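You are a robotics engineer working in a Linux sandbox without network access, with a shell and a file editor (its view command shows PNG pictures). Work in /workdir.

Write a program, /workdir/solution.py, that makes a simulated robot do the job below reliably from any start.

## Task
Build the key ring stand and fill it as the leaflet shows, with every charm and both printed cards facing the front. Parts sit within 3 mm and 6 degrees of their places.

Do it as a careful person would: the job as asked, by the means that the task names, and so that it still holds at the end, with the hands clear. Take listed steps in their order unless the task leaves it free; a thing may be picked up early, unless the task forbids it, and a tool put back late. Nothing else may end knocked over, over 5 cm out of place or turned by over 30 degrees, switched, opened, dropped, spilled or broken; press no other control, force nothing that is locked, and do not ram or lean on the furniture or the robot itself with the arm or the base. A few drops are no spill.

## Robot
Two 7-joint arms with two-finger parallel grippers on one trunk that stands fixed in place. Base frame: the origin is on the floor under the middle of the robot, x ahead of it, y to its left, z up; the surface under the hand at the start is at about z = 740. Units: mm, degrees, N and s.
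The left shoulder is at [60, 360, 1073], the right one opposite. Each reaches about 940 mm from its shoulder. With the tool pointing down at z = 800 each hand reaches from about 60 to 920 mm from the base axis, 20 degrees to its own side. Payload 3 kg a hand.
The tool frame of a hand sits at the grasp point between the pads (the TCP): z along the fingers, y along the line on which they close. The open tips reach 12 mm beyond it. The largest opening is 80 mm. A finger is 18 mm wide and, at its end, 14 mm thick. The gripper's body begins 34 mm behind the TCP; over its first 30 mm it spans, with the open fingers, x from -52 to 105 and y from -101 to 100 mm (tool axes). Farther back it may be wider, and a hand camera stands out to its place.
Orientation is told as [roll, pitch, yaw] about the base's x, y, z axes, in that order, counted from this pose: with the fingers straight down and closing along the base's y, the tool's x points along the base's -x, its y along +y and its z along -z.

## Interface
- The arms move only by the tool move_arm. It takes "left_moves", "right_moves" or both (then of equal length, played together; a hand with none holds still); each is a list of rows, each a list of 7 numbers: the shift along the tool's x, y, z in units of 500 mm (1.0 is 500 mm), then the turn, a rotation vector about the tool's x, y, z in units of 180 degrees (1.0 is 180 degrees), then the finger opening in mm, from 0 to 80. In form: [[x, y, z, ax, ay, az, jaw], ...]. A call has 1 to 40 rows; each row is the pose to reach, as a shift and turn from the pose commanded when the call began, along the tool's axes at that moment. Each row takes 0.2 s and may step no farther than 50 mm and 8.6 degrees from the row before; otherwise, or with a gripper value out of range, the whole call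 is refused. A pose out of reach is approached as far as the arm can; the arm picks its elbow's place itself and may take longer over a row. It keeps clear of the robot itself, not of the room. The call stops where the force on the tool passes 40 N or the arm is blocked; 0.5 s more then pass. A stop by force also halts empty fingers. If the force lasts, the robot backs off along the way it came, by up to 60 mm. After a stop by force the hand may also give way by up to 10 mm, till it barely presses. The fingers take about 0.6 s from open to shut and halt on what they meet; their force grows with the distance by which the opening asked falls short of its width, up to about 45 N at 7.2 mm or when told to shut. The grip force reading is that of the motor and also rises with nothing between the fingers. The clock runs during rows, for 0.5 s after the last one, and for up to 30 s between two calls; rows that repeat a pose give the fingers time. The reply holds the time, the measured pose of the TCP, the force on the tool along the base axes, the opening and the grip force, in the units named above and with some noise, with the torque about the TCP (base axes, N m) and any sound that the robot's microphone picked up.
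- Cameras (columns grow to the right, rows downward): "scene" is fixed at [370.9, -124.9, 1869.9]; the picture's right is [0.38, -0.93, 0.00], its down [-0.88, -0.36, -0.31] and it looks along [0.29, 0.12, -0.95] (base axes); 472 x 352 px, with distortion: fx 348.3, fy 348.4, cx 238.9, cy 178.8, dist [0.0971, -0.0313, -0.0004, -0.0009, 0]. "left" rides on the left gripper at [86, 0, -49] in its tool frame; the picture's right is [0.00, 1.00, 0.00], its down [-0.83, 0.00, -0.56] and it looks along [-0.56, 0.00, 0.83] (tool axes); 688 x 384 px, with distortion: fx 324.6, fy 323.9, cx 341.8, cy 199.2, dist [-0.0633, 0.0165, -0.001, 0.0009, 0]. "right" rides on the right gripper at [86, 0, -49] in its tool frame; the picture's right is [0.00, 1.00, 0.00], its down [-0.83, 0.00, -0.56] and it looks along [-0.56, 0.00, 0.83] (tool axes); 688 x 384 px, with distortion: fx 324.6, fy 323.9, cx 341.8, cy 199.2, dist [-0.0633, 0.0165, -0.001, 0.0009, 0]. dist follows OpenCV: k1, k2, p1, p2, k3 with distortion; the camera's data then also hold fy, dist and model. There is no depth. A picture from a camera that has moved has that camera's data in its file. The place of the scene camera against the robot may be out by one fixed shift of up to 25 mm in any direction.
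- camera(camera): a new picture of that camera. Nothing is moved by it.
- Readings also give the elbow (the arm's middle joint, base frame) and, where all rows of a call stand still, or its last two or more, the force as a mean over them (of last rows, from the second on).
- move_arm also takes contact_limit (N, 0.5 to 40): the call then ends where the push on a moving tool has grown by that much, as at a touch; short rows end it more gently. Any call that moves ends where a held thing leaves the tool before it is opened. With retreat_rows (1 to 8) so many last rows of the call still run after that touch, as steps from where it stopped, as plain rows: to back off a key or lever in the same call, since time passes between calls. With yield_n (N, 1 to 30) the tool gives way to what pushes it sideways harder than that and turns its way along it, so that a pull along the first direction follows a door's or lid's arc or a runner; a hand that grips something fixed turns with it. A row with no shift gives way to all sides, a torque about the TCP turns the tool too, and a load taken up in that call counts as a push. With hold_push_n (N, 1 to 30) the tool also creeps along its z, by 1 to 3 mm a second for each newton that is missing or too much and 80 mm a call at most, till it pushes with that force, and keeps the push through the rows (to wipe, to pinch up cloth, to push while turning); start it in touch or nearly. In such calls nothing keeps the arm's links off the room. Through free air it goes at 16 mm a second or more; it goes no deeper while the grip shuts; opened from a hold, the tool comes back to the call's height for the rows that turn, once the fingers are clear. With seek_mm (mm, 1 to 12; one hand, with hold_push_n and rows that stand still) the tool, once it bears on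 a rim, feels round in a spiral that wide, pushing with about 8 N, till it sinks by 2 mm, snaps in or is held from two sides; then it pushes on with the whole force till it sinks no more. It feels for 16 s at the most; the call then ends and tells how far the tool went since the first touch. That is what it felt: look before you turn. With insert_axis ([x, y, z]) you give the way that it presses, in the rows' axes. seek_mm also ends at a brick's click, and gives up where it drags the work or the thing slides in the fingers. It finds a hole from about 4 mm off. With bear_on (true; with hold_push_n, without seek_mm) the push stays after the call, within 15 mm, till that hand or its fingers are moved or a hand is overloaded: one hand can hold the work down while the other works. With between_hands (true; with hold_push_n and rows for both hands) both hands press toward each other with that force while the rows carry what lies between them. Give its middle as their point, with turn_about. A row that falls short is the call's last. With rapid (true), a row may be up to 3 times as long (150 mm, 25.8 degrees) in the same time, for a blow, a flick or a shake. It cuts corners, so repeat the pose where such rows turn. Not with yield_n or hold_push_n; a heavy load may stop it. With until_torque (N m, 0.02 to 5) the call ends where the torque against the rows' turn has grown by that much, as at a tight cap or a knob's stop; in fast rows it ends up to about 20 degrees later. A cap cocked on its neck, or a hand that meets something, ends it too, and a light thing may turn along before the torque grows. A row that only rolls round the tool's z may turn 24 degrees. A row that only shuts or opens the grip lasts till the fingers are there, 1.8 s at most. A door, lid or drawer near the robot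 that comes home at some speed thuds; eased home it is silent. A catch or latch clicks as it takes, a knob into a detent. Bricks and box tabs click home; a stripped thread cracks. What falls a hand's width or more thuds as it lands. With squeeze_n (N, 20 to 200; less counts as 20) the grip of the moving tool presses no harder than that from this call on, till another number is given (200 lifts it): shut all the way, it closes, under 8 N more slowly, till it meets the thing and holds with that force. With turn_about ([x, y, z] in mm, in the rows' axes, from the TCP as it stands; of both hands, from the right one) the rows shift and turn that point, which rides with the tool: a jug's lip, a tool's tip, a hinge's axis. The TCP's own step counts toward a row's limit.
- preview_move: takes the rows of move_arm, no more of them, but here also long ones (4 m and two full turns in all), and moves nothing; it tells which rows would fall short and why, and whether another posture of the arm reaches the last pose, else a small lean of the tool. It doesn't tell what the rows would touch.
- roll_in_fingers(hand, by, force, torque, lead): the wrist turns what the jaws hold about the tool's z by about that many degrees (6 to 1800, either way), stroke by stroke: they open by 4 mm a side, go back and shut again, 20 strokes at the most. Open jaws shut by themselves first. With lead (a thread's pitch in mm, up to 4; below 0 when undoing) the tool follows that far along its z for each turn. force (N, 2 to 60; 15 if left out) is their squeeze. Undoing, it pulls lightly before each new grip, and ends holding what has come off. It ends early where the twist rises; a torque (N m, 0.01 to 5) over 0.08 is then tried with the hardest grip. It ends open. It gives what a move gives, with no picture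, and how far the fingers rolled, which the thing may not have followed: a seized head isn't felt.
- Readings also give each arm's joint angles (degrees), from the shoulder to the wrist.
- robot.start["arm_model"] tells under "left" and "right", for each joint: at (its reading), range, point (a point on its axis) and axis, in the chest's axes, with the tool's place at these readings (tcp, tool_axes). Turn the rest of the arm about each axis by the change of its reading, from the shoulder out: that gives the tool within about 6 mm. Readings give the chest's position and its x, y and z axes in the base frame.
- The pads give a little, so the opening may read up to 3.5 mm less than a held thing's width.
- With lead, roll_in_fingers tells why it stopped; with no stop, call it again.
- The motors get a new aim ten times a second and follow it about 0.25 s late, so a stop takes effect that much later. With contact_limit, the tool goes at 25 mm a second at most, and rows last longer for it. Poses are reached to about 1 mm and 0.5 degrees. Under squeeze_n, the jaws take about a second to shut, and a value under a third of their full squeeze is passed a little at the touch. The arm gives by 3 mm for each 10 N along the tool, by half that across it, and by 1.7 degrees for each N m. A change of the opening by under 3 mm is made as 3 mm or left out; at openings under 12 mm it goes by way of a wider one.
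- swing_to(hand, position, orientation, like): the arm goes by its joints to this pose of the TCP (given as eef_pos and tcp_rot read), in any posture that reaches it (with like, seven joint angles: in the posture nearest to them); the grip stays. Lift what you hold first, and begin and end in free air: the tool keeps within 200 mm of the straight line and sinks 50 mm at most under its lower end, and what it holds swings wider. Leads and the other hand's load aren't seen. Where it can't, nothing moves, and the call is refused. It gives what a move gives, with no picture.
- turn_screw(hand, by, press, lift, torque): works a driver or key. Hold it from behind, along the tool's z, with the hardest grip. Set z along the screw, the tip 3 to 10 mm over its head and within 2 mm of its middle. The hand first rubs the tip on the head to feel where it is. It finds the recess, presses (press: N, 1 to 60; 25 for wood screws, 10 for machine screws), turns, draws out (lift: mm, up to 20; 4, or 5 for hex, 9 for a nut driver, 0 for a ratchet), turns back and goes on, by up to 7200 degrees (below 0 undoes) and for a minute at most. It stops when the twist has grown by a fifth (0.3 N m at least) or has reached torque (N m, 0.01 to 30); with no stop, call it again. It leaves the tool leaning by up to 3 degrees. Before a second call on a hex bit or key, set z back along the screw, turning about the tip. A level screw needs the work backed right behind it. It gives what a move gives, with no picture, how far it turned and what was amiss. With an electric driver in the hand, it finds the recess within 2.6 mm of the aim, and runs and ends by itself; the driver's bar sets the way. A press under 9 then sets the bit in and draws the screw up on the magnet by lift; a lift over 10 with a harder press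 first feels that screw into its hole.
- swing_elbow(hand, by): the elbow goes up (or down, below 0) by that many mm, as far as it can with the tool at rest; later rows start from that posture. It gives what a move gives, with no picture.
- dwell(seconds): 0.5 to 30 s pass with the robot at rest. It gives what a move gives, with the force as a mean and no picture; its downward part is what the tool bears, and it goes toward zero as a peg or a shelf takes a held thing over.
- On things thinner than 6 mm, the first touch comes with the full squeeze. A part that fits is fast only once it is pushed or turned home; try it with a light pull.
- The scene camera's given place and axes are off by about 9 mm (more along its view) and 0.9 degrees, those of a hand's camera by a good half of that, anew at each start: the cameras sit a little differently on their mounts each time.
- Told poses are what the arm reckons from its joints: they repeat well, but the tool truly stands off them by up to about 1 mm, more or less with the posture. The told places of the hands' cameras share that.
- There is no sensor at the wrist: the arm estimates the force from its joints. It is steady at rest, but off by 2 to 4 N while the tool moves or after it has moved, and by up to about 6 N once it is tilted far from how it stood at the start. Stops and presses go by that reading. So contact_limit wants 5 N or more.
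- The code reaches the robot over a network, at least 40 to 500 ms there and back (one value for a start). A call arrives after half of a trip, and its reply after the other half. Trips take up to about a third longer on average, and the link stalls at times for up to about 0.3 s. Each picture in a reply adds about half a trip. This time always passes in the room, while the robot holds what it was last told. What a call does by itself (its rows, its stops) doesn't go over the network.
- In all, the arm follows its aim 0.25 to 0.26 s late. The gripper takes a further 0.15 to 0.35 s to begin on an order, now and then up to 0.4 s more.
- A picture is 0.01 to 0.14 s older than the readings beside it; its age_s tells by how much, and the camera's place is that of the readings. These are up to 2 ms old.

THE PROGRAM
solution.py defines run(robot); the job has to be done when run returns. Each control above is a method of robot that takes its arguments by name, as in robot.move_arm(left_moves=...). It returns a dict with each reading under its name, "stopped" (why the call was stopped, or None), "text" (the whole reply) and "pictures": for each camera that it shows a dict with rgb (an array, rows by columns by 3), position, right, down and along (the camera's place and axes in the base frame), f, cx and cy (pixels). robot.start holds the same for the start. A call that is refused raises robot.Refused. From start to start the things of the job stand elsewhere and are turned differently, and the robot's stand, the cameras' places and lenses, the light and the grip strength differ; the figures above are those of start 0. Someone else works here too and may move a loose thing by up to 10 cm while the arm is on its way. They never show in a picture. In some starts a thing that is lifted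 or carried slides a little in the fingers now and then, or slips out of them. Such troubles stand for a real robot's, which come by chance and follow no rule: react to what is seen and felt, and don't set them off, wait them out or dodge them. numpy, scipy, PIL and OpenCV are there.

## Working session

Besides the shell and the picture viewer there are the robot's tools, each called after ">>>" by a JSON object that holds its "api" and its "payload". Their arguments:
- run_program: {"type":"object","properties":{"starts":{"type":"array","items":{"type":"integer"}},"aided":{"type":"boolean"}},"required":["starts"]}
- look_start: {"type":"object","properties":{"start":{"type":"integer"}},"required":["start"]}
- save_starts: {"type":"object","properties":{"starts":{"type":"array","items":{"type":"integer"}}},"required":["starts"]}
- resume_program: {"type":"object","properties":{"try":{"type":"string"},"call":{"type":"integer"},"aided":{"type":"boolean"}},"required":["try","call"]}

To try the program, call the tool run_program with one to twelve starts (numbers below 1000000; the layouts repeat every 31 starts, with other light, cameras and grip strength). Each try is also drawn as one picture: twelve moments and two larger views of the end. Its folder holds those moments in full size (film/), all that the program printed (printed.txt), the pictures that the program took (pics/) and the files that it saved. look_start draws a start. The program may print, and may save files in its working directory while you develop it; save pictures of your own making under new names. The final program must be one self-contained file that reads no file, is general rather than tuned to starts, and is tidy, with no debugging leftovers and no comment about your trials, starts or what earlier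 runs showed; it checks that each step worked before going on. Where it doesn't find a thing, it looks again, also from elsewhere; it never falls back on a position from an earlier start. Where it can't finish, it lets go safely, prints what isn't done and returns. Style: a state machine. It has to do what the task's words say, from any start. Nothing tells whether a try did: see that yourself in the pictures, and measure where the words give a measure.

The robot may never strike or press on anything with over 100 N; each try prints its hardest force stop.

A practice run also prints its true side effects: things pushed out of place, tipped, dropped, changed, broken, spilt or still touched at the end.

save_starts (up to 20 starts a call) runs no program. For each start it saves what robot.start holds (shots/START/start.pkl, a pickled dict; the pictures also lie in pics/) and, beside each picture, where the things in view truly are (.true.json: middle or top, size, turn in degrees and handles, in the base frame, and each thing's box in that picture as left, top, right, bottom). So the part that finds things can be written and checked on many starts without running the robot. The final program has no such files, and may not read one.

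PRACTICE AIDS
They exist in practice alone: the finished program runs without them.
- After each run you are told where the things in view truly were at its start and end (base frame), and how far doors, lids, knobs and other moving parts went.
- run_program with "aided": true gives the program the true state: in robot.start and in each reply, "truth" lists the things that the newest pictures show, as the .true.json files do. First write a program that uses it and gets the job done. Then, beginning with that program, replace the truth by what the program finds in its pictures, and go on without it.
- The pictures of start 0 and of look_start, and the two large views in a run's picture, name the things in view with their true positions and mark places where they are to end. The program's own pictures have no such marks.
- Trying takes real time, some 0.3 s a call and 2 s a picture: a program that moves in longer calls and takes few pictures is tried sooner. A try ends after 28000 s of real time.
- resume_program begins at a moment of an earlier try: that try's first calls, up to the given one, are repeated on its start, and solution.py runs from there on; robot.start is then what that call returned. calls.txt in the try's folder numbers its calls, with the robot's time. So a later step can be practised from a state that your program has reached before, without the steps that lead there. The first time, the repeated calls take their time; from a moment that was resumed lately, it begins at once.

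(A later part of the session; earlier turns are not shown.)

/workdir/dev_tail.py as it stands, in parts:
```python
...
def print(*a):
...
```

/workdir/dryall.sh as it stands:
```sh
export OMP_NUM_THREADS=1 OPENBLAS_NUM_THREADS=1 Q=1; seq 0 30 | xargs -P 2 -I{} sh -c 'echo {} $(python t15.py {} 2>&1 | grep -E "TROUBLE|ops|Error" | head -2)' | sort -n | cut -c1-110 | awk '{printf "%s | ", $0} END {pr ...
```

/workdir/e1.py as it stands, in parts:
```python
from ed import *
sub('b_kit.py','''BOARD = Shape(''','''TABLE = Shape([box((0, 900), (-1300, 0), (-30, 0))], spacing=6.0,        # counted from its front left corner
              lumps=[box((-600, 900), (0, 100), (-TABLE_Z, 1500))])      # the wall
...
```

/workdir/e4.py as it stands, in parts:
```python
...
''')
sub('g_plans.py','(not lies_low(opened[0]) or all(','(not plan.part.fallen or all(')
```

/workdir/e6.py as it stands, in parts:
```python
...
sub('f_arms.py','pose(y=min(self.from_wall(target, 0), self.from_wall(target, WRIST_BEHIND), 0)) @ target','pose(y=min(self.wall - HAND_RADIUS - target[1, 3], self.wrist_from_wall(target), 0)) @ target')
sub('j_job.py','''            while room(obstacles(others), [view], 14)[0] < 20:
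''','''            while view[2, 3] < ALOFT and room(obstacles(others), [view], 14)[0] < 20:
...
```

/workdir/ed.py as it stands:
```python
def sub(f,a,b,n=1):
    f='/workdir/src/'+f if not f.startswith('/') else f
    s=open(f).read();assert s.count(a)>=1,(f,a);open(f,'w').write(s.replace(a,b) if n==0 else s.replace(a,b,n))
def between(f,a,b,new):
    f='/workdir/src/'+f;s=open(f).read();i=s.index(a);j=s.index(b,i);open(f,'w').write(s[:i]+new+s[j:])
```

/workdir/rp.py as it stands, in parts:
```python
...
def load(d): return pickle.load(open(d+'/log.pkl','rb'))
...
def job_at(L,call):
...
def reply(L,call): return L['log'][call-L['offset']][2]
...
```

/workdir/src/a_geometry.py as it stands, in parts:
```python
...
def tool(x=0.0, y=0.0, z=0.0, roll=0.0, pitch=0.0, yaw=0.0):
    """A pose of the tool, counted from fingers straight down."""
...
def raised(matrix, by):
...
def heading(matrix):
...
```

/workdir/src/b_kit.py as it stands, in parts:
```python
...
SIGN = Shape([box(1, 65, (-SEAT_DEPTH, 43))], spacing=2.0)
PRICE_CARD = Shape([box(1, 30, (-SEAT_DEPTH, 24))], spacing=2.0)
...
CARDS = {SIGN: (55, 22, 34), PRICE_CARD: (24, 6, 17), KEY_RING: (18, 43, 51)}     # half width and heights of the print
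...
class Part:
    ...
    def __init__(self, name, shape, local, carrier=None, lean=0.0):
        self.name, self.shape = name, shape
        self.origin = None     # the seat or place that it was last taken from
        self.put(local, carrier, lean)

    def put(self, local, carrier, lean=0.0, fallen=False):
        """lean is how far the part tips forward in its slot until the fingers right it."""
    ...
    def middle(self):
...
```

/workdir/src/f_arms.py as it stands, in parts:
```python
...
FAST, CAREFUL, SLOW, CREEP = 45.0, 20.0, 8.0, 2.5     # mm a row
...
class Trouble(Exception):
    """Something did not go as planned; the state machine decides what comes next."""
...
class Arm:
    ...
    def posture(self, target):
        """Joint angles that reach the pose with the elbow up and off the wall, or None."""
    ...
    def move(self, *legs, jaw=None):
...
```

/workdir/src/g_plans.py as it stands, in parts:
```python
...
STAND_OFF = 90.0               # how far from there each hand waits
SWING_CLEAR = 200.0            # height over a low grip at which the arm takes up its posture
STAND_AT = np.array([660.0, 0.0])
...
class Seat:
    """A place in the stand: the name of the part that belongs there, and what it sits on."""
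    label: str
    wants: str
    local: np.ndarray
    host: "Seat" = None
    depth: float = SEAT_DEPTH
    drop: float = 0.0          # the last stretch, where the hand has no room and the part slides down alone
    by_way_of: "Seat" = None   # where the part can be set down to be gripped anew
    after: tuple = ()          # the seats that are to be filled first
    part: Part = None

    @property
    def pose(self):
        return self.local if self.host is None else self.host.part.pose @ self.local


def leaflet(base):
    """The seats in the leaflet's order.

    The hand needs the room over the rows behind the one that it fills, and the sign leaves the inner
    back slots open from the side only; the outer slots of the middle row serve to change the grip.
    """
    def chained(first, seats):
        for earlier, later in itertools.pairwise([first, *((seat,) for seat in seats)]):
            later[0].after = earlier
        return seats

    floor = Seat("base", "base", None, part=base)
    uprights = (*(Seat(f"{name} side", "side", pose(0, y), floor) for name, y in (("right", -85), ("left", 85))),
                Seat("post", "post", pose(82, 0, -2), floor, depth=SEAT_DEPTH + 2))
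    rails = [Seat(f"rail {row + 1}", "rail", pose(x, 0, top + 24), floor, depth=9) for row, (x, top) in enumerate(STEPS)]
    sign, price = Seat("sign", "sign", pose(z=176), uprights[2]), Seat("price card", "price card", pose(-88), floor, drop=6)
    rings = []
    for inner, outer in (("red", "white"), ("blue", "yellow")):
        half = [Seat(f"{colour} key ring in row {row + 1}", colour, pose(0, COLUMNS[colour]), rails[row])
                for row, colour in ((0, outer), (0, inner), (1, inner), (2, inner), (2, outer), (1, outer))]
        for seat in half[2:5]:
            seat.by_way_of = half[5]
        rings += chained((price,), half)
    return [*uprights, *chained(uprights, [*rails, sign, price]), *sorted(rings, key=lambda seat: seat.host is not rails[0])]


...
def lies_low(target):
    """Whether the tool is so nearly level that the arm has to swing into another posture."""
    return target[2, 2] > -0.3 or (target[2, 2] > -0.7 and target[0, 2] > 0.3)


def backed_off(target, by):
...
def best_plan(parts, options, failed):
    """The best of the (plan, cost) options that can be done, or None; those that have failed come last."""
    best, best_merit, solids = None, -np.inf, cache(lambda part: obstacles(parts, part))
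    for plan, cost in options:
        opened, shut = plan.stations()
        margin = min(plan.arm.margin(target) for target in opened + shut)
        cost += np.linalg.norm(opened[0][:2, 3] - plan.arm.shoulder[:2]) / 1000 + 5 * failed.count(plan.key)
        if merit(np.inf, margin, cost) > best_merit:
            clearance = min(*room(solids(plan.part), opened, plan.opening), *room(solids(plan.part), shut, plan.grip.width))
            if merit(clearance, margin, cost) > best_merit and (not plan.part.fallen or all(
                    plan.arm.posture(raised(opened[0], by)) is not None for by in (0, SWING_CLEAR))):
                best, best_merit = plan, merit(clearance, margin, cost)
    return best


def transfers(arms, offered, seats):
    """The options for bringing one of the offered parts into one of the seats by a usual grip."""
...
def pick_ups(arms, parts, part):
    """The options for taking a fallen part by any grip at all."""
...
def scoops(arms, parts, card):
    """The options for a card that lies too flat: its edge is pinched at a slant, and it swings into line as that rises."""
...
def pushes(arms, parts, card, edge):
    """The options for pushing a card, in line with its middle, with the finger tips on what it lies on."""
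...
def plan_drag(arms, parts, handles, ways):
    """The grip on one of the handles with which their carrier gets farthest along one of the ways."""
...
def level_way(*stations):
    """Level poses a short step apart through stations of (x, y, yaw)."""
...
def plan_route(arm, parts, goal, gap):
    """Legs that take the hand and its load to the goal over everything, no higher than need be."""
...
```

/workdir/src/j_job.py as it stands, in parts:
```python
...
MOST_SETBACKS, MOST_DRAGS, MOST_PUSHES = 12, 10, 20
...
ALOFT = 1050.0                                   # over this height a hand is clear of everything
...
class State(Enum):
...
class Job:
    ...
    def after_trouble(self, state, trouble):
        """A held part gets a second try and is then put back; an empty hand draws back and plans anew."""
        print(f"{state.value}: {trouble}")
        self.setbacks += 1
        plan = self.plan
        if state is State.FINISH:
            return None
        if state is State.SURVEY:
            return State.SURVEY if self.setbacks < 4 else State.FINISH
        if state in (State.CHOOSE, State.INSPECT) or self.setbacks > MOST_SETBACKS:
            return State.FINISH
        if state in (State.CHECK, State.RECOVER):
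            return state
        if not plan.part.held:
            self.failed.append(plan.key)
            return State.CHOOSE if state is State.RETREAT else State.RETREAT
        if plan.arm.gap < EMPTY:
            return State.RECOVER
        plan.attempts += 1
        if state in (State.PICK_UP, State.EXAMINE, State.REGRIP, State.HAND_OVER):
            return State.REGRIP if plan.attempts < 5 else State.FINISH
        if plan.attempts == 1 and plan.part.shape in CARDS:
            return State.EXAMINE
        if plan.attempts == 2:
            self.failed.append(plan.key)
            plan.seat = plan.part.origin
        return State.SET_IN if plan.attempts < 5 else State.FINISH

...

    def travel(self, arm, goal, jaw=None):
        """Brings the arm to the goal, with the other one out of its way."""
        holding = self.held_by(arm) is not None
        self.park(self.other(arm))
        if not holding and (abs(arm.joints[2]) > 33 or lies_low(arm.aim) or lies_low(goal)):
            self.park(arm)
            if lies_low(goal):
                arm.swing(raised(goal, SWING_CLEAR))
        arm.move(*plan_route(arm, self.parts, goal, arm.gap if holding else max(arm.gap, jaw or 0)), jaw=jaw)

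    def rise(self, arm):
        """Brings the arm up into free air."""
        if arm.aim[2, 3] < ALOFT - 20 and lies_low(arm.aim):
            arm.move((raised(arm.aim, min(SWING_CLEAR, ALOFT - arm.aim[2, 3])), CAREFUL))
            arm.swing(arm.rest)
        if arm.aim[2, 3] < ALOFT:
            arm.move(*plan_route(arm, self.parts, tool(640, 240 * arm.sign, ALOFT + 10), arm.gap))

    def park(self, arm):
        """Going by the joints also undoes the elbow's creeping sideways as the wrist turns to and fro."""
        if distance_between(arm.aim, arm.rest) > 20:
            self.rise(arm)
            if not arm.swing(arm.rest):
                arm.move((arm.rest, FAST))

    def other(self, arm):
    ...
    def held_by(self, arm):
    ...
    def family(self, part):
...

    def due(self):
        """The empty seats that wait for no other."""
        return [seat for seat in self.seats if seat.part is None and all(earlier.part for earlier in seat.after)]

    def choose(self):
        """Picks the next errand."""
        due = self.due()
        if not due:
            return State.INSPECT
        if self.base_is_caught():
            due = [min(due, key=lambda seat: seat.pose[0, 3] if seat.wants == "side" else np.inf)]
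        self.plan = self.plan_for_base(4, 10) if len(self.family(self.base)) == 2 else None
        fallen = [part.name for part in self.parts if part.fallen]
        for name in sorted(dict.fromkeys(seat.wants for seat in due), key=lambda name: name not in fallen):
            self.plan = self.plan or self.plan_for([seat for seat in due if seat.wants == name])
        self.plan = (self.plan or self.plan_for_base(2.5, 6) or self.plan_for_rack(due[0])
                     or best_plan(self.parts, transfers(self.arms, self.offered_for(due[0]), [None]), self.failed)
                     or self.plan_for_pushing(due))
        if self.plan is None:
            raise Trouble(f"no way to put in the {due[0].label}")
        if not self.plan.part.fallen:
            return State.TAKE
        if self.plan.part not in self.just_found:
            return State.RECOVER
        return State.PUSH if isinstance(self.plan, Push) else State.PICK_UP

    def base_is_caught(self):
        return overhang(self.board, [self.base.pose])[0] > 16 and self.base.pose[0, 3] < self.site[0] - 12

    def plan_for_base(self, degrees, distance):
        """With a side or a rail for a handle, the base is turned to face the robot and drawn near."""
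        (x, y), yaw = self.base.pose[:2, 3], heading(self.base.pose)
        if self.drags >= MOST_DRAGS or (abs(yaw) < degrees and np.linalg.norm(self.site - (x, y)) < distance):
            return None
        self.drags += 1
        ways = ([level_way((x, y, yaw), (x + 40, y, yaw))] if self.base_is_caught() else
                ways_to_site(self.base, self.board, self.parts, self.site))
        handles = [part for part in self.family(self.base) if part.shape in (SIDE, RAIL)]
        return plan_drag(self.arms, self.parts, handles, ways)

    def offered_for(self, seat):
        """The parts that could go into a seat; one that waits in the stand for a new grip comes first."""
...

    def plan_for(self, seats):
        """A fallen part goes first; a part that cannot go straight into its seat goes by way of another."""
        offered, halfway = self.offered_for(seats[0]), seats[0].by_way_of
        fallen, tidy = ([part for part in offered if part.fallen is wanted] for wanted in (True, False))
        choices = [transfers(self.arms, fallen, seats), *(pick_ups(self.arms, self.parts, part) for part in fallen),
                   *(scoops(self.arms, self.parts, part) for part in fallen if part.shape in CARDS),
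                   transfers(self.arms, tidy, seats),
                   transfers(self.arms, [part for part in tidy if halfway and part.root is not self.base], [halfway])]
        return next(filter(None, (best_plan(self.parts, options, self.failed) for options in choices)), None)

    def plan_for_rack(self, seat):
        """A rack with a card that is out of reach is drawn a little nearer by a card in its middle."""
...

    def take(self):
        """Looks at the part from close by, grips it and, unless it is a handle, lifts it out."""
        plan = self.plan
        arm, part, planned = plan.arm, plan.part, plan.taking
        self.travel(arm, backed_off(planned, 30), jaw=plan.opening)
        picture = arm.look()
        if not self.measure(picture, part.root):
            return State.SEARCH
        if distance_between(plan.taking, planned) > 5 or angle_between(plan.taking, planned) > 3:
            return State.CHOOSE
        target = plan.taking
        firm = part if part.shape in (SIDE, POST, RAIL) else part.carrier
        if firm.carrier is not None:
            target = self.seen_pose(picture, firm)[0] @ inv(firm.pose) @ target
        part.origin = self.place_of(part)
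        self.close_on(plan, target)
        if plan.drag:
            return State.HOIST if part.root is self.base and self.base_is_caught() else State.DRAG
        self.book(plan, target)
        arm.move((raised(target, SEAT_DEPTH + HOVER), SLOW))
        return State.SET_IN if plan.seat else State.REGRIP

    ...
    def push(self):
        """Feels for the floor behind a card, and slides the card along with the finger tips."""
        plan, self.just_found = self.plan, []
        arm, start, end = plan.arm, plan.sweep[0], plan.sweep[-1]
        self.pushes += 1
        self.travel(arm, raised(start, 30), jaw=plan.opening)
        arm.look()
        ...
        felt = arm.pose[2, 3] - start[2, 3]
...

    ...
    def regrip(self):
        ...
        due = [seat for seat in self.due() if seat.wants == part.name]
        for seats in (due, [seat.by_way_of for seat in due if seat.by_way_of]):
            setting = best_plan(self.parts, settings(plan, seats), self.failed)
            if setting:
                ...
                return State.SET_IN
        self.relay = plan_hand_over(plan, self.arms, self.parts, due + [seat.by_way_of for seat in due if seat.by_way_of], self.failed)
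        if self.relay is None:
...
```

View /workdir/runs/037_start109/film.png

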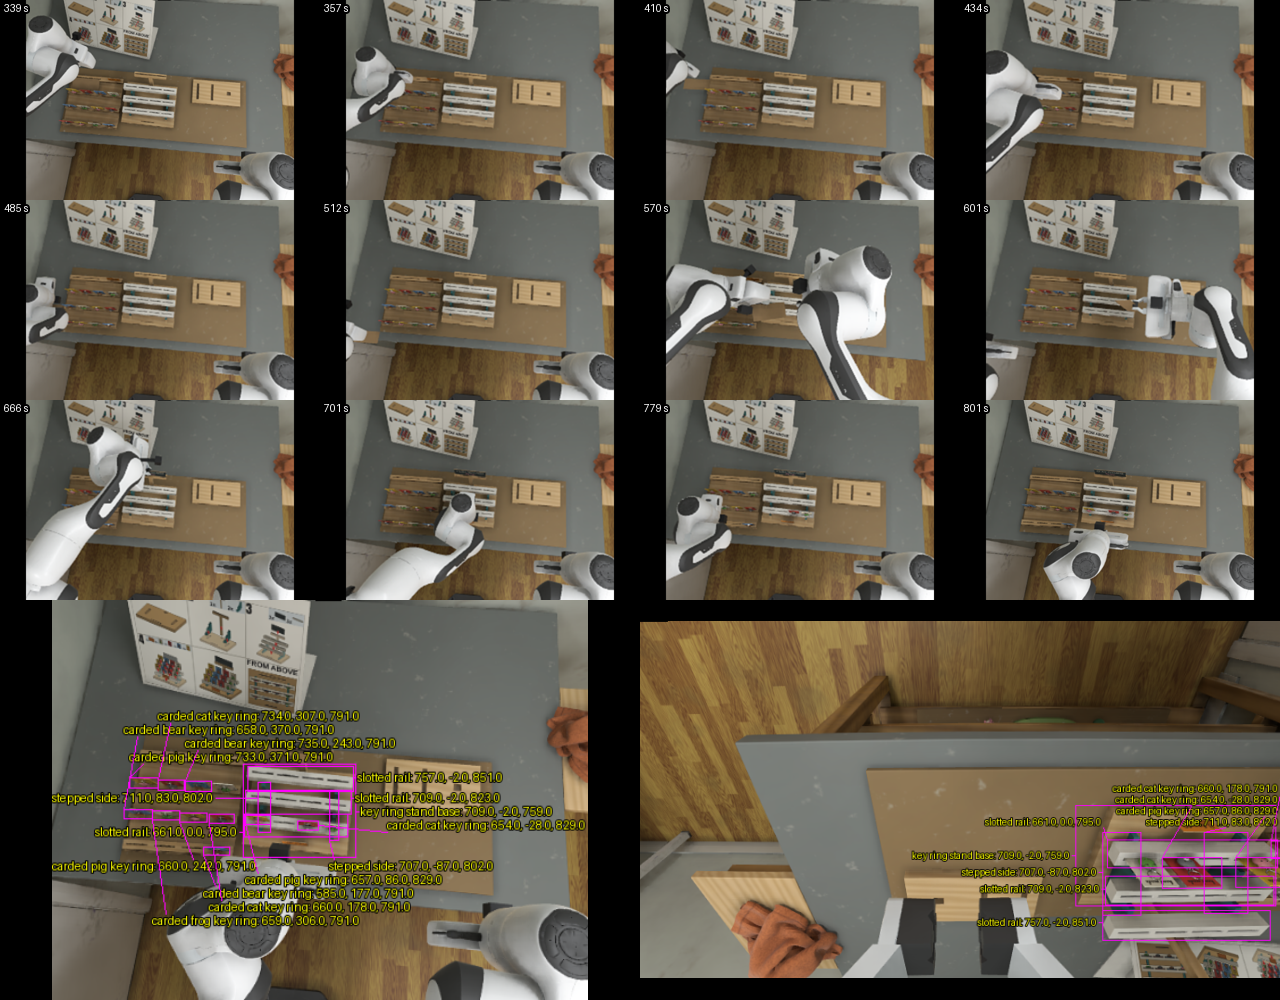

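```bash
cd /workdir && cat > e7.py <<'E'
from ed import *
between('j_job.py','    def due(self):','    def base_is_caught','''    def due(self):
        """The empty seats that wait for no other."""
        return [seat for seat in self.seats
                if seat.part is None and all(earlier.part or earlier.put_off for earlier in seat.after)]

    def choose(self):
        """Picks the next errand; a card that cannot be had for now is put off."""
        due = self.due()
        if not due:
            return State.INSPECT
        if self.base_is_caught():
            due = [min(due, key=lambda seat: seat.pose[0, 3] if seat.wants == "side" else np.inf)]
        self.plan = next(filter(None, self.plans(due)), None)
        if self.plan is None:
            seat = next((seat for seat in due if not seat.put_off), due[0])
            if seat.put_off or seat.wants in ("side", "post", "rail"):
                raise Trouble(f"no way to put in the {seat.label}")
            print(f"the {seat.label} has to wait")
            seat.put_off = True
            return State.CHOOSE
        if not self.plan.part.fallen:
            return State.TAKE
        if self.plan.part not in self.just_found:
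            return State.RECOVER
        return State.PUSH if isinstance(self.plan, Push) else State.PICK_UP

    def plans(self, due):
        """Plans for the next errand, the most direct kind first; None where there is none of a kind."""
        def best(options):
            return best_plan(self.parts, options, self.failed)

        def rescues(parts):
            for part in parts:
                yield best(transfers(self.arms, [part], [seat for seat in due if seat.wants == part.name]))
                yield best(pick_ups(self.arms, self.parts, part))
                yield part.shape in CARDS and best(scoops(self.arms, self.parts, part))

        offered = {seat: self.offered_for(seat) for seat in due}
        tidy = {seat: [part for part in parts if not part.fallen] for seat, parts in offered.items()}
        fallen = [part for part in self.parts if part.fallen and any(part in parts for parts in offered.values())]
        yield len(self.family(self.base)) == 2 and self.plan_for_base(4, 10)
        yield from rescues(part for part in fallen if part.misses < 2)
        for name, seat in {seat.wants: seat for seat in due}.items():
            yield best(transfers(self.arms, tidy[seat], [seat for seat in due if seat.wants == name]))
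            yield best(transfers(self.arms, [part for part in tidy[seat] if part.root is not self.base], halfway([seat])))
        yield any(tidy.values()) and (self.plan_for_base(2.5, 6) or self.plan_for_rack(sum(tidy.values(), [])))
        yield from (best(transfers(self.arms, parts, [None])) for parts in tidy.values())
        if self.pushes < MOST_PUSHES:
            yield from (best(pushes(self.arms, self.parts, part, self.table.pose[0, 3])) for part in fallen if part.shape in CARDS)
        yield from rescues(part for part in fallen if part.misses >= 2)

''')
between('j_job.py','    def plan_for(self, seats):','    def take(self):','''    def plan_for_rack(self, wanted):
        """A rack with a card that is out of reach is drawn a little nearer by a card in its middle."""
        if self.rack_drawn or not any(part.root is self.rack for part in wanted):
            return None
        self.rack_drawn = True
        x, y = self.rack.pose[:2, 3]
        yaw = heading(self.rack.pose)
        cards = sorted(self.family(self.rack)[1:], key=lambda card: abs(card.local[1, 3]) + card.local[0, 3] / 10)
        return plan_drag(self.arms, self.parts, cards[:2], [level_way((x, y, yaw), (x - 35, y, yaw))])

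''')
sub('j_job.py','for seats in (due, [seat.by_way_of for seat in due if seat.by_way_of]):','for seats in (due, halfway(due)):')
sub('j_job.py','due + [seat.by_way_of for seat in due if seat.by_way_of]','due + halfway(due)')
sub('g_plans.py','''    part: Part = None

''','''    part: Part = None
    put_off: bool = False

''')
sub('g_plans.py','''def leaflet(base):''','''def halfway(seats):
    """The free places by way of which a part can get into these seats."""
    return [seat.by_way_of for seat in seats if seat.by_way_of and seat.by_way_of.part is None]


def leaflet(base):''')
sub('b_kit.py','''        self.put(local, carrier, lean)

''','''        self.misses = 0        # tries that failed to take it as it lies
        self.put(local, carrier, lean)

''')
sub('j_job.py','''            self.failed.append(plan.key)
            return State.CHOOSE if state is State.RETREAT''','''            self.failed.append(plan.key)
            plan.part.misses += state is State.PICK_UP
            return State.CHOOSE if state is State.RETREAT''')
sub('j_job.py','''        self.pushes += 1
''','''        self.pushes, plan.part.misses = self.pushes + 1, 0
''')
E
python e7.py; sh dryall.sh; cat > t44.py <<'E'
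from rp import *
L=load('runs/037_start109');job=job_at(L,261);job.choose();p=job.plan
for by in (0,45):
  for h in (0,100,200,250):
    print(by,h,job.left.posture(raised(backed_off(p.entry,by),h)))
for c in (264,269,270): print(reply(L,c)['left_joint angles'],reply(L,c)['left_elbow'])
E
python t44.py
```

```text
0 ops 25  [2.81 6.2 ] | 1 ops 26  [2.81 8.15] | 2 ops 26  [2.81 4.48] | 3 ops 27  [ 2.81 -100. ] | 4 ops 25  [2.81 6.08] | 5 ops 26  [ 2.81 12.3 ] | 6 ops 25  [2.81 5.9 ] | 7 ops 25  [2.81 6.12] | 8 ops 27  [ 2.81 -100. ] | 9 ops 25  [2.81 6.1 ] | 10 ops 25  [2.81 5.97] | 11 ops 25  [2.81 5.94] | 12 ops 26  [2.81 4.18] | 13 ops 27  [2.81 5.18] | 14 ops 25  [2.81 5.94] | 15 ops 25  [2.81 5.98] | 16 ops 26  [2.81 5.07] | 17 ops 27  [2.81 4.69] | 18 ops 27  [2.81 5.47] | 19 ops 27  [2.81 4.32] | 20 ops 25  [2.81 5.89] | 21 ops 25  [2.81 5.88] | 22 ops 25  [2.81 5.94] | 23 ops 25  [2.81 6.19] | 24 ops 25  [2.81 5.85] | 25 ops 27  [2.81 6.82] | 26 ops 25  [2.81 6. ] | 27 ops 25  [2.81 6.07] | 28 ops 25  [2.81 5.81] | 29 ops 25  [2.81 5.78] | 30 ops 25  [2.81 5.93] | 
0 0 [  25.52   52.2   -12.96  146.61 -132.84   95.94  111.  ]
0 100 [  29.44   30.17  -20.5   159.15 -138.96   90.22  103.51]
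0 200 [ -87.14  -36.19  100.62  164.36 -136.67   60.41  111.  ]
0 250 None
45 0 [  22.28   52.     -5.31  150.88 -129.31  102.75  111.  ]
45 100 [  29.24   28.91  -13.8   164.17 -132.87   94.72  104.4 ]
45 200 None
45 250 None
[6.0, 51.7, 4.1, 152.1, -138.7, 111.6, 103.6] [357.1, 323.0, 1204.0]
[5.3, 43.9, -0.6, 152.0, -143.8, 103.7, 100.7] [338.0, 335.1, 1243.2]
[4.4, -6.2, -5.5, 169.5, -150.1, 76.7, 82.3] [107.9, 364.0, 1396.1]
```

```bash
cd /workdir && cat > e8.py <<'E'
from ed import *
between('j_job.py','    def travel(self','    def park(self','''    def travel(self, arm, goal, jaw=None):
        """Brings the arm to the goal, with the other one out of its way."""
        holding = self.held_by(arm) is not None
        self.park(self.other(arm))
        if not holding and (abs(arm.joints[2]) > 33 or lies_low(arm.aim) or lies_low(goal)):
            self.park(arm)
        for station in [raised(goal, OVER_LOW)] * lies_low(goal) + [goal]:
            arm.move(*plan_route(arm, self.parts, station, arm.gap if holding else max(arm.gap, jaw or 0)), jaw=jaw)

    def rise(self, arm):
        """Brings the arm up into free air."""
        if arm.aim[2, 3] < ALOFT - OVER_LOW and lies_low(arm.aim):
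            arm.move((raised(arm.aim, OVER_LOW), CAREFUL))
        if arm.aim[2, 3] < ALOFT:
            arm.move(*plan_route(arm, self.parts, tool(640, 240 * arm.sign, ALOFT + 10), arm.gap))

''')
sub('g_plans.py','SWING_CLEAR = 200.0            # height over a low grip at which the arm takes up its posture','OVER_LOW = 120.0               # height over a nearly level grip at which the hand turns')
sub('g_plans.py','''(not plan.part.fallen or all(
                    plan.arm.posture(raised(opened[0], by)) is not None for by in (0, SWING_CLEAR))):''','''(not plan.part.fallen or all(
                    plan.arm.posture(raised(opened[-1], by)) is not None for by in (0, OVER_LOW))):''')
sub('g_plans.py','''    """Whether the tool is so nearly level that the arm has to swing into another posture."""
    return target[2, 2] > -0.3 or (target[2, 2] > -0.7 and target[0, 2] > 0.3)''','''    """Whether the tool is so nearly level that the wrist has to roll over."""
    return bool(target[2, 2] > -0.3 or (target[2, 2] > -0.75 and target[0, 2] > 0.3))''')
E
python e8.py; grep -n "opened\[-1\]\|opened +=" src/g_plans.py
cat hook_drop.py > h.py; cat >> h.py <<'E'
_SEED=1;_ROWS=(0,5);MOST_SETBACKS=60;MOST_PUSHES=40
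def _WHICH(rng): return lambda part,n: rng.random()<(0.7 if part.shape in (SIGN,PRICE_CARD) else 0.3)
E
sed -i 's/opened\[-1\], by/opened[1], by/' src/g_plans.py; python mk.py hook h.py
```

```text
190:            opened += [backed_off(self.entry, by) for by in (GRAZE if self.sweep else 0, 15, 30)]
194:            opened += [seated, backed_off(seated, 15)]
243:                    plan.arm.posture(raised(opened[-1], by)) is not None for by in (0, OVER_LOW))):
```

>>> {"api": "run_program", "payload": {"starts": [114,115,116,117]}}

```text
start 114: the program ran to its end; ended at 1189 s after 598 calls; force stops 0; side effects: pressed on door leaf with the arm or base; picture: runs/038_start114/film.png
truly, at the start (base frame, mm): key ring stand base middle [714.0, -34.0, 759.0], turned 84.0 degrees; stepped side middle [795.0, -230.0, 802.0], turned -90.0 degrees; stepped side middle [795.0, -300.0, 802.0], turned -90.0 degrees; slotted rail middle [558.0, -357.0, 761.0], turned 103.0 degrees; slotted rail middle [629.0, -325.0, 761.0], turned -90.0 degrees; slotted rail middle [686.0, -325.0, 761.0], turned -90.0 degrees; carded pig key ring middle [659.0, 238.0, 791.0], turned -90.0 degrees; carded pig key ring middle [584.0, 302.0, 791.0], turned -90.0 degrees; carded pig key ring middle [734.0, 366.0, 791.0], turned -90.0 degrees; carded bear key ring middle [584.0, 174.0, 791.0], turned -90.0 degrees; carded bear key ring middle [734.0, 238.0, 791.0], turned -90.0 degrees; carded bear key ring middle [659.0, 366.0, 791.0], turned -90.0 degrees; carded cat key ring middle [584.0, 366.0, 791.0], turned -90.0 degrees; carded cat key ring middle [659.0, 174.0, 791.0], turned -90.0 degrees; carded cat key ring middle [734.0, 302.0, 791.0], turned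 -90.0 degrees; carded frog key ring middle [659.0, 302.0, 791.0], turned -90.0 degrees
truly, at the end (base frame, mm): key ring stand base middle [654.0, -5.0, 759.0], turned -86.0 degrees; stepped side middle [660.0, -90.0, 802.0], turned -86.0 degrees; stepped side middle [648.0, 80.0, 802.0], turned -86.0 degrees; slotted rail middle [606.0, -9.0, 795.0], turned 94.0 degrees; slotted rail middle [654.0, -5.0, 823.0], turned -86.0 degrees; slotted rail middle [702.0, -2.0, 851.0], turned -86.0 degrees; carded pig key ring middle [659.0, 242.0, 791.0], turned -89.0 degrees; carded pig key ring middle [583.0, 305.0, 791.0], turned -89.0 degrees; carded pig key ring middle [732.0, 371.0, 791.0], turned -89.0 degrees; carded bear key ring middle [585.0, 177.0, 791.0], turned -89.0 degrees; carded bear key ring middle [734.0, 243.0, 791.0], turned -89.0 degrees; carded bear key ring middle [657.0, 370.0, 791.0], turned -89.0 degrees; carded cat key ring middle [582.0, 369.0, 791.0], turned -89.0 degrees; carded cat key ring middle [660.0, 178.0, 791.0], turned -89.0 degrees; carded cat key ring middle [733.0, 307.0, 791.0], turned -89.0 degrees; carded frog key ring middle [658.0, 306.0, 791.0], turned -89.0 degrees
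ficial drop
FOUND sign fallen [779. 299. 770.] x [0.02 0.   1.  ] z [-1.   -0.01  0.02]
FOUND sign fallen [780. 306. 764.] x [-0.25 -0.02  0.97] z [ 0.97 -0.03  0.25]
FOUND sign fallen [775. 435. 758.] x [-0.27  0.15  0.95] z [0.96 0.06 0.26]
FOUND sign fallen [777. 472. 746.] x [-0.01  0.08  1.  ] z [1.   0.01 0.01]
FOUND sign fallen [648. 476. 741.] x [-0.01  0.    1.  ] z [ 1.   -0.    0.01]
FOUND sign fallen [517. 476. 741.] x [-0.02  0.01  1.  ] z [1.   0.01 0.02]
pick_up: stopped in row 32 (left hand): the arm was blocked (forearm on something outside); the commanded pose is now the measured one
retreat: stopped in row 1 (left hand): the arm was blocked (forearm on something outside); the commanded pose is now the measured one
recover: stopped in row 2 (left hand): the arm was blocked (forearm on something outside); the commanded pose is now the measured one
recover: stopped in row 2 (left hand): the arm was blocked (forearm on something outside); the commanded pose is now the measured one
recover: stopped in row 2 (left hand): the arm was blocked (forearm on something outside); the commanded pose is now the measured one
recover: stopped in row 2 (left hand): the arm was blocked; the commanded pose is now the measured one
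FOUND sign fallen [517. 476. 741.] x [-0.04  0.01  1.  ] z [1.   0.01 0.04]
pick_up: out of reach
retreat: out of reach
recover: out of reach
recover: out of reach
recover: out of reach
recover: out of reach
recover: out of reach
recover: out of reach
recover: out of reach
recover: out of reach
recover: out of reach
recover: out of reach
recover: out of reach
recover: out of reach
recover: out of reach
recover: out of reach
recover: out of reach
recover: out of reach
recover: out of reach
recover: out of reach
recover: out of reach
recover: out of reach
recover: out of reach
recover: out of reach
recover: out of reach
recover: out of reach
recover: out of reach
recover: out of reach
recover: out of reach
recover: out of reach
recover: out of reach
recover: out of reach
recover: out of reach
recover: out of reach
recover: out of reach
recover: out of reach
recover: out of reach
recover: out of reach
recover: out of reach
recover: out of reach
recover: out of reach
recover: out of reach
recover: out of reach
recover: out of reach
recover: out of reach
recover: out of reach
recover: out of reach
recover: out of reach
recover: out of reach
recover: out of reach
recover: out of reach
recover: out of reach
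finish: out of reach
END 1189.2

start 115: the program ran to its end; ended at 619 s after 395 calls; force stops 0; side effects: none; picture: runs/038_start115/film.png
truly, at the start (base frame, mm): key ring stand base middle [687.0, -3.0, 759.0], turned -14.0 degrees; stepped side middle [795.0, -230.0, 802.0], turned -90.0 degrees; stepped side middle [795.0, -300.0, 802.0], turned -90.0 degrees; slotted rail middle [549.0, -326.0, 761.0], turned 105.0 degrees; slotted rail middle [634.0, -387.0, 761.0], turned -94.0 degrees; slotted rail middle [686.0, -325.0, 761.0], turned -90.0 degrees; carded pig key ring middle [659.0, 238.0, 791.0], turned -90.0 degrees; carded pig key ring middle [584.0, 302.0, 791.0], turned -90.0 degrees; carded pig key ring middle [734.0, 366.0, 791.0], turned -90.0 degrees; carded bear key ring middle [584.0, 174.0, 791.0], turned -90.0 degrees; carded bear key ring middle [734.0, 238.0, 791.0], turned -90.0 degrees; carded bear key ring middle [659.0, 366.0, 791.0], turned -90.0 degrees; carded cat key ring middle [584.0, 366.0, 791.0], turned -90.0 degrees; carded cat key ring middle [659.0, 174.0, 791.0], turned -90.0 degrees; carded cat key ring middle [734.0, 302.0, 791.0], turned -90.0 degrees; carded frog key ring middle [659.0, 302.0, 791.0], turned -90.0 degrees
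truly, at the end (base frame, mm): key ring stand base middle [666.0, -5.0, 759.0], turned -94.0 degrees; stepped side middle [660.0, -90.0, 802.0], turned -94.0 degrees; stepped side middle [672.0, 79.0, 802.0], turned -94.0 degrees; slotted rail middle [618.0, -2.0, 795.0], turned 86.0 degrees; slotted rail middle [666.0, -5.0, 823.0], turned -94.0 degrees; slotted rail middle [714.0, -8.0, 851.0], turned -94.0 degrees; carded pig key ring middle [662.0, 247.0, 791.0], turned -88.0 degrees; carded pig key ring middle [585.0, 309.0, 791.0], turned -88.0 degrees; carded pig key ring middle [733.0, 377.0, 791.0], turned -88.0 degrees; carded bear key ring middle [589.0, 181.0, 791.0], turned -88.0 degrees; carded bear key ring middle [737.0, 249.0, 791.0], turned -88.0 degrees; carded bear key ring middle [658.0, 375.0, 791.0], turned -88.0 degrees; carded cat key ring middle [583.0, 373.0, 791.0], turned -88.0 degrees; carded cat key ring middle [664.0, 183.0, 791.0], turned -88.0 degrees; carded cat key ring middle [735.0, 313.0, 791.0], turned -88.0 degrees; carded frog key ring middle [660.0, 311.0, 791.0], turned -88.0 degrees
drag: stopped in row 3 (right hand): the held thing left the tool; the commanded pose is now the measured one
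DROPPED sign row 1 at [815. 340. 937.]
set_in: artificial drop
FOUND sign fallen [786. 321. 765.] x [-0.33  0.    0.94] z [ 0.94 -0.    0.33]
FOUND sign fallen [772. 451. 757.] x [-0.27  0.12  0.96] z [0.96 0.11 0.26]
FOUND sign fallen [774. 478. 741.] x [-0.01  0.    1.  ] z [1.   0.02 0.01]
FOUND sign fallen [644. 479. 741.] x [0.02 0.01 1.  ] z [-1.    0.    0.02]
FOUND sign fallen [515. 480. 741.] x [-0.02  0.01  1.  ] z [ 1.   -0.01  0.02]
pick_up: out of reach
retreat: out of reach
recover: out of reach
recover: out of reach
recover: out of reach
recover: out of reach
recover: out of reach
recover: out of reach
recover: out of reach
recover: out of reach
recover: out of reach
recover: out of reach
recover: out of reach
recover: out of reach
recover: out of reach
recover: out of reach
recover: out of reach
recover: out of reach
recover: out of reach
recover: out of reach
recover: out of reach
recover: out of reach
recover: out of reach
recover: out of reach
recover: out of reach
recover: out of reach
recover: out of reach
recover: out of reach
recover: out of reach
recover: out of reach
recover: out of reach
recover: out of reach
recover: out of reach
recover: out of reach
recover: out of reach
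recover: out of reach
recover: out of reach
recover: out of reach
recover: out of reach
recover: out of reach
recover: out of reach
recover: out of reach
recover: out of reach
recover: out of reach
recover: out of reach
recover: out of reach
recover: out of reach
recover: out of reach
recover: out of reach
recover: out of reach
recover: out of reach
recover: out of reach
recover: out of reach
recover: out of reach
recover: out of reach
recover: out of reach
recover: out of reach
recover: out of reach
recover: out of reach
finish: out of reach
END 618.7

start 116: the program ran to its end; ended at 1411 s after 813 calls; force stops 0; side effects: none; picture: runs/038_start116/film.png
truly, at the start (base frame, mm): key ring stand base middle [732.0, -56.0, 759.0], turned 175.0 degrees; stepped side middle [795.0, -230.0, 802.0], turned -90.0 degrees; stepped side middle [795.0, -300.0, 802.0], turned -90.0 degrees; slotted rail middle [572.0, -325.0, 761.0], turned -90.0 degrees; slotted rail middle [629.0, -325.0, 761.0], turned -90.0 degrees; slotted rail middle [686.0, -325.0, 761.0], turned -90.0 degrees; carded pig key ring middle [659.0, 238.0, 791.0], turned -90.0 degrees; carded pig key ring middle [584.0, 302.0, 791.0], turned -90.0 degrees; carded pig key ring middle [734.0, 366.0, 791.0], turned -90.0 degrees; carded bear key ring middle [584.0, 174.0, 791.0], turned -90.0 degrees; carded bear key ring middle [734.0, 238.0, 791.0], turned -90.0 degrees; carded bear key ring middle [659.0, 366.0, 791.0], turned -90.0 degrees; carded cat key ring middle [584.0, 366.0, 791.0], turned -90.0 degrees; carded cat key ring middle [659.0, 174.0, 791.0], turned -90.0 degrees; carded cat key ring middle [734.0, 302.0, 791.0], turned -90.0 degrees; carded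 frog key ring middle [659.0, 302.0, 791.0], turned -90.0 degrees
truly, at the end (base frame, mm): key ring stand base middle [656.0, -5.0, 759.0], turned -86.0 degrees; stepped side middle [662.0, -90.0, 802.0], turned -86.0 degrees; stepped side middle [650.0, 79.0, 802.0], turned -86.0 degrees; slotted rail middle [608.0, -9.0, 795.0], turned -86.0 degrees; slotted rail middle [656.0, -6.0, 823.0], turned -86.0 degrees; slotted rail middle [704.0, -2.0, 851.0], turned -86.0 degrees; carded pig key ring middle [692.0, 83.0, 885.0], turned -86.0 degrees; carded pig key ring middle [596.0, 76.0, 829.0], turned -86.0 degrees; carded pig key ring middle [645.0, 79.0, 857.0], turned -86.0 degrees; carded bear key ring middle [599.0, 19.0, 829.0], turned -86.0 degrees; carded bear key ring middle [697.0, 26.0, 885.0], turned -86.0 degrees; carded bear key ring middle [649.0, 23.0, 857.0], turned -86.0 degrees; carded cat key ring middle [603.0, -38.0, 829.0], turned -86.0 degrees; carded cat key ring middle [699.0, -31.0, 885.0], turned -86.0 degrees; carded cat key ring middle [652.0, -35.0, 857.0], turned -86.0 degrees; carded frog key ring middle [705.0, -87.0, 885.0], turned -86.0 degrees
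DROPPED price card row 4 at [ 814.  184. 1049.]
set_in: artificial drop
FOUND price card fallen [816. 182. 788.] x [1.   0.   0.08] z [-0.08 -0.    1.  ]
DROPPED white row 0 at [588. 237. 893.]
set_in: artificial drop
FOUND white seated [586. 237. 791.] x [1.   0.   0.06] z [-0.06 -0.    1.  ]
DROPPED red row 1 at [588. 364. 908.]
set_in: artificial drop
FOUND red seated [587. 365. 791.] x [1.   0.   0.06] z [-0.06  0.    1.  ]
set_in: the red key ring in row 1 does not go in
DROPPED red row 0 at [663. 162. 909.]
set_in: artificial drop
FOUND red seated [661. 173. 792.] x [ 1.   -0.    0.07] z [-0.07 -0.    1.  ]
DROPPED white row 3 at [ 738.  162. 1039.]
set_in: artificial drop
FOUND white fallen [737. 178. 796.] x [-1.    0.   -0.09] z [ 0.09 -0.22 -0.97]
DROPPED blue row 4 at [651.  50. 902.]
set_in: artificial drop
DROPPED blue row 0 at [739. 248. 904.]
set_in: artificial drop
FOUND blue seated [737. 237. 792.] x [1.   0.   0.06] z [-0.06  0.    1.  ]
take: the fingers did not close on the blue
FOUND blue seated [647.  79. 857.] x [1.   0.07 0.06] z [-0.06 -0.    1.  ]
DROPPED yellow row 0 at [664. 248. 908.]
set_in: artificial drop
FOUND yellow seated [662. 237. 792.] x [1.   0.   0.06] z [-0.06  0.    1.  ]
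DROPPED yellow row 1 at [739. 376. 939.]
set_in: artificial drop
FOUND yellow seated [738. 365. 792.] x [ 1.   -0.    0.05] z [-0.05  0.    1.  ]
the stand is built and filled
END 1411.1

start 117: the program ran to its end; ended at 3429 s after 1834 calls; force stops 0; side effects: di card holder on the floor; di pig0 on the floor; di bear1 on the floor; di frog1 on the floor; ga bear head was pushed out of place; ga middle was pushed out of place; picture: runs/038_start117/film.png
truly, at the start (base frame, mm): key ring stand base middle [735.0, 20.0, 759.0], turned -90.0 degrees; stepped side middle [795.0, -180.0, 802.0], turned -90.0 degrees; stepped side middle [795.0, -250.0, 802.0], turned -90.0 degrees; slotted rail middle [572.0, -275.0, 761.0], turned -90.0 degrees; slotted rail middle [629.0, -275.0, 761.0], turned -90.0 degrees; slotted rail middle [686.0, -275.0, 761.0], turned -90.0 degrees; carded pig key ring middle [659.0, 288.0, 791.0], turned -90.0 degrees; carded pig key ring middle [584.0, 352.0, 791.0], turned -90.0 degrees; carded pig key ring middle [734.0, 416.0, 791.0], turned -90.0 degrees; carded bear key ring middle [584.0, 224.0, 791.0], turned -90.0 degrees; carded bear key ring middle [734.0, 288.0, 791.0], turned -90.0 degrees; carded bear key ring middle [659.0, 416.0, 791.0], turned -90.0 degrees; carded cat key ring middle [584.0, 416.0, 791.0], turned -90.0 degrees; carded cat key ring middle [659.0, 224.0, 791.0], turned -90.0 degrees; carded cat key ring middle [734.0, 352.0, 791.0], turned -90.0 degrees; carded frog key ring middle [659.0, 352.0, 791.0], turned -90.0 degrees
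truly, at the end (base frame, mm): key ring stand base middle [669.0, 0.0, 759.0], turned -93.0 degrees; stepped side middle [665.0, -85.0, 802.0], turned -93.0 degrees; stepped side middle [673.0, 85.0, 802.0], turned -93.0 degrees; slotted rail middle [621.0, 3.0, 795.0], turned 87.0 degrees; slotted rail middle [669.0, 1.0, 823.0], turned -93.0 degrees; slotted rail middle [717.0, -2.0, 851.0], turned -93.0 degrees; carded pig key ring middle [410.0, 49.0, 5.0], turned 13.0 degrees; carded pig key ring middle [618.0, 89.0, 829.0], turned -93.0 degrees; carded pig key ring middle [169.0, 109.0, 51.0], turned -37.0 degrees; carded bear key ring middle [616.0, 32.0, 829.0], turned -93.0 degrees; carded bear key ring middle [355.0, 304.0, 4.0], turned 97.0 degrees; carded bear key ring middle [664.0, 30.0, 857.0], turned -93.0 degrees; carded cat key ring middle [613.0, -25.0, 829.0], turned -93.0 degrees; carded cat key ring middle [662.0, -27.0, 857.0], turned -93.0 degrees; carded cat key ring middle [709.0, -30.0, 885.0], turned -93.0 degrees; carded frog key ring middle [707.0, -87.0, 885.0], turned -93.0 degrees
  0.01  0.  ]
pick_up: the fingers did not close on the blue
the blue is not to be found
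FOUND blue fallen [920. 371. 769.] x [ 0.74 -0.11  0.67] z [ 0.64  0.43 -0.63]
the white key ring in row 2 has to wait
the blue key ring in row 3 has to wait
search: the card rack is not to be found
search: the card rack is not to be found
search: the card rack is not to be found
search: the card rack is not to be found
search: the card rack is not to be found
search: the card rack is not to be found
search: the card rack is not to be found
search: the card rack is not to be found
search: the card rack is not to be found
search: the card rack is not to be found
search: the card rack is not to be found
search: the card rack is not to be found
search: the card rack is not to be found
search: the card rack is not to be found
search: the card rack is not to be found
search: the card rack is not to be found
search: the card rack is not to be found
search: the card rack is not to be found
search: the card rack is not to be found
search: the card rack is not to be found
search: the card rack is not to be found
search: the card rack is not to be found
search: the card rack is not to be found
search: the card rack is not to be found
search: the card rack is not to be found
search: the card rack is not to be found
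search: the card rack is not to be found
search: the card rack is not to be found
search: the card rack is not to be found
search: the card rack is not to be found
search: the card rack is not to be found
search: the card rack is not to be found
search: the card rack is not to be found
search: the card rack is not to be found
search: the card rack is not to be found
search: the card rack is not to be found
search: the card rack is not to be found
search: the card rack is not to be found
search: the card rack is not to be found
search: the card rack is not to be found
search: the card rack is not to be found
search: the card rack is not to be found
search: the card rack is not to be found
search: the card rack is not to be found
search: the card rack is not to be found
search: the card rack is not to be found
search: the card rack is not to be found
search: the card rack is not to be found
search: the card rack is not to be found
search: the card rack is not to be found
search: the card rack is not to be found
search: the card rack is not to be found
not done: white key ring in row 2, blue key ring in row 3, yellow key ring in row 3, yellow key ring in row 2
END 3429.1
```

```bash
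cd /workdir; grep -v " is in$\|^ \|^INSPECT" runs/038_start117/trace.txt | uniq | sed 's/  */ /g' | cut -c1-150 | grep -v "^PLAN.*-> \(.* in row\|rail\|.* side\|post\|drag\)" | head -90
```

```text
DROPPED side row 1 at [ 763. -123. 857.]
set_in: artificial drop
FOUND side fallen [ 776. -112. 771.] x [ 1. -0.01 -0. ] z [0.01 0.92 0.4 ]
PLAN @47 right side -> free [823. -90. 790.] [ 0. 0.62 -0.78] [46. -9. 62.] [0. 0.97 0.26] 44.0
PLAN @54 left side -> free [-10. 0. -13.] [0. 0. 1.] 9.0
DROPPED rail row 0 at [ 572. -275. 848.]
set_in: artificial drop
FOUND rail fallen [ 572. -275. 760.] x [-1. 0. -0.] z [-0. -0. 1.]
PLAN @206 left sign -> sign [ 0. 20. 42.] [ 0. 0. -1.] 2
DROPPED sign row 2 at [815. 390. 976.]
set_in: artificial drop
FOUND sign fallen [814. 369. 785.] x [-1. 0. -0.08] z [ 0.08 0. -1. ]
PLAN @228 left sign -> free [811. 369. 814.] [ 0.08 0. -1. ] [ 0. -0. -13.] [0. 0. 1.] 2.0
PLAN @243 right sign -> free [ 0. -0. -13.] [0. 0. 1.] 2.0
PLAN @254 left sign -> sign [ 0. 20. 42.] [ 0. 0. -1.] 2
PLAN @267 left sign -> sign [ 0. 21. 42.] [-0. 0. -1.] 2
PLAN @279 left price card -> price card [ 0. 0. 29.] [ 0. 0. -1.] 2
DROPPED price card row 1 at [815. 235. 922.]
set_in: artificial drop
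FOUND price card seated [815. 235. 777.] x [ 1. -0. 0.] z [-0. -0. 1.]
PLAN @299 left price card -> price card [ 0. 0. 29.] [ 0. 0. -1.] 2
DROPPED red row 2 at [591. 393. 909.]
set_in: artificial drop
FOUND red seated [587. 416. 790.] x [ 1. -0. 0.06] z [-0.06 -0. 1. ]
DROPPED white row 3 at [ 740. 213. 1006.]
set_in: artificial drop
FOUND white fallen [706. 223. 770.] x [-0.01 -0. 1. ] z [1. 0.01 0.01]
DROPPED blue row 4 at [667. 324. 936.]
set_in: artificial drop
FOUND blue fallen [631. 352. 770.] x [-0.01 0.02 1. ] z [ 1. -0.01 0.01]
DROPPED blue row 4 at [720. 239. 956.]
set_in: artificial drop
FOUND blue fallen [699. 278. 770.] x [0.01 0.01 1. ] z [-1. -0. 0.01]
FOUND blue fallen [631. 352. 770.] x [ 0.01 -0.02 1. ] z [-1. 0.01 0.01]
PLAN @583 left blue -> push [627. 315. 787.] [ 0.34 0. -0.94] [0. 0. 0.] [0. 0. 1.] 16
FOUND blue fallen [638. 437. 771.] x [-0.01 -0.03 1. ] z [-0.81 0.58 0. ]
PLAN @601 left blue -> push [672. 401. 785.] [ 0.17 0. -0.98] [0. 0. 0.] [0. 0. 1.] 16
FOUND blue fallen [597. 527. 749.] x [-0. 0.23 0.97] z [ 0.12 -0.97 0.23]
PLAN @621 left blue -> push [637. 525. 757.] [ 0.17 0.17 -0.97] [0. 0. 0.] [0. 0. 1.] 16
FOUND blue fallen [537. 547. 748.] x [0.16 0.1 0.98] z [-0.75 -0.64 0.19]
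PLAN @639 left blue -> scoop [504. 535. 761.] [ 0.23 0.59 -0.78] [-0. 13. 60.] [ 0. 0.28 -0.96] 2
FOUND blue fallen [657. 324. 770.] x [0. 0.01 1. ] z [-1. -0.02 0. ]
PLAN @712 left blue -> push [707. 326. 785.] [ 0.17 -0.17 -0.97] [0. 0. 0.] [0. 0. 1.] 0
FOUND blue fallen [556. 266. 770.] x [ 0. -0.02 1. ] z [-1. 0.01 0. ]
PLAN @732 left blue -> free [518. 274. 771.] [ 1. -0.01 -0. ] [ 0. 8. 59.] [ 0. -0. -1.] 2.0
pick_up: the fingers did not close on the blue
the blue is not to be found
FOUND blue fallen [920. 371. 769.] x [ 0.74 -0.11 0.67] z [ 0.64 0.43 -0.63]
the white key ring in row 2 has to wait
the blue key ring in row 3 has to wait
search: the card rack is not to be found
search: the card rack is not to be found
search: the card rack is not to be found
search: the card rack is not to be found
search: the card rack is not to be found
search: the card rack is not to be found
search: the card rack is not to be found
search: the card rack is not to be found
search: the card rack is not to be found
search: the card rack is not to be found
search: the card rack is not to be found
search: the card rack is not to be found
search: the card rack is not to be found
search: the card rack is not to be found
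search: the card rack is not to be found
search: the card rack is not to be found
search: the card rack is not to be found
search: the card rack is not to be found
search: the card rack is not to be found
search: the card rack is not to be found
search: the card rack is not to be found
search: the card rack is not to be found
search: the card rack is not to be found
search: the card rack is not to be found
search: the card rack is not to be found
search: the card rack is not to be found
search: the card rack is not to be found
search: the card rack is not to be found
search: the card rack is not to be found
search: the card rack is not to be found
search: the card rack is not to be found
search: the card rack is not to be found
search: the card rack is not to be found
search: the card rack is not to be found
search: the card rack is not to be found
search: the card rack is not to be found
search: the card rack is not to be found
search: the card rack is not to be found
search: the card rack is not to be found
search: the card rack is not to be found
```

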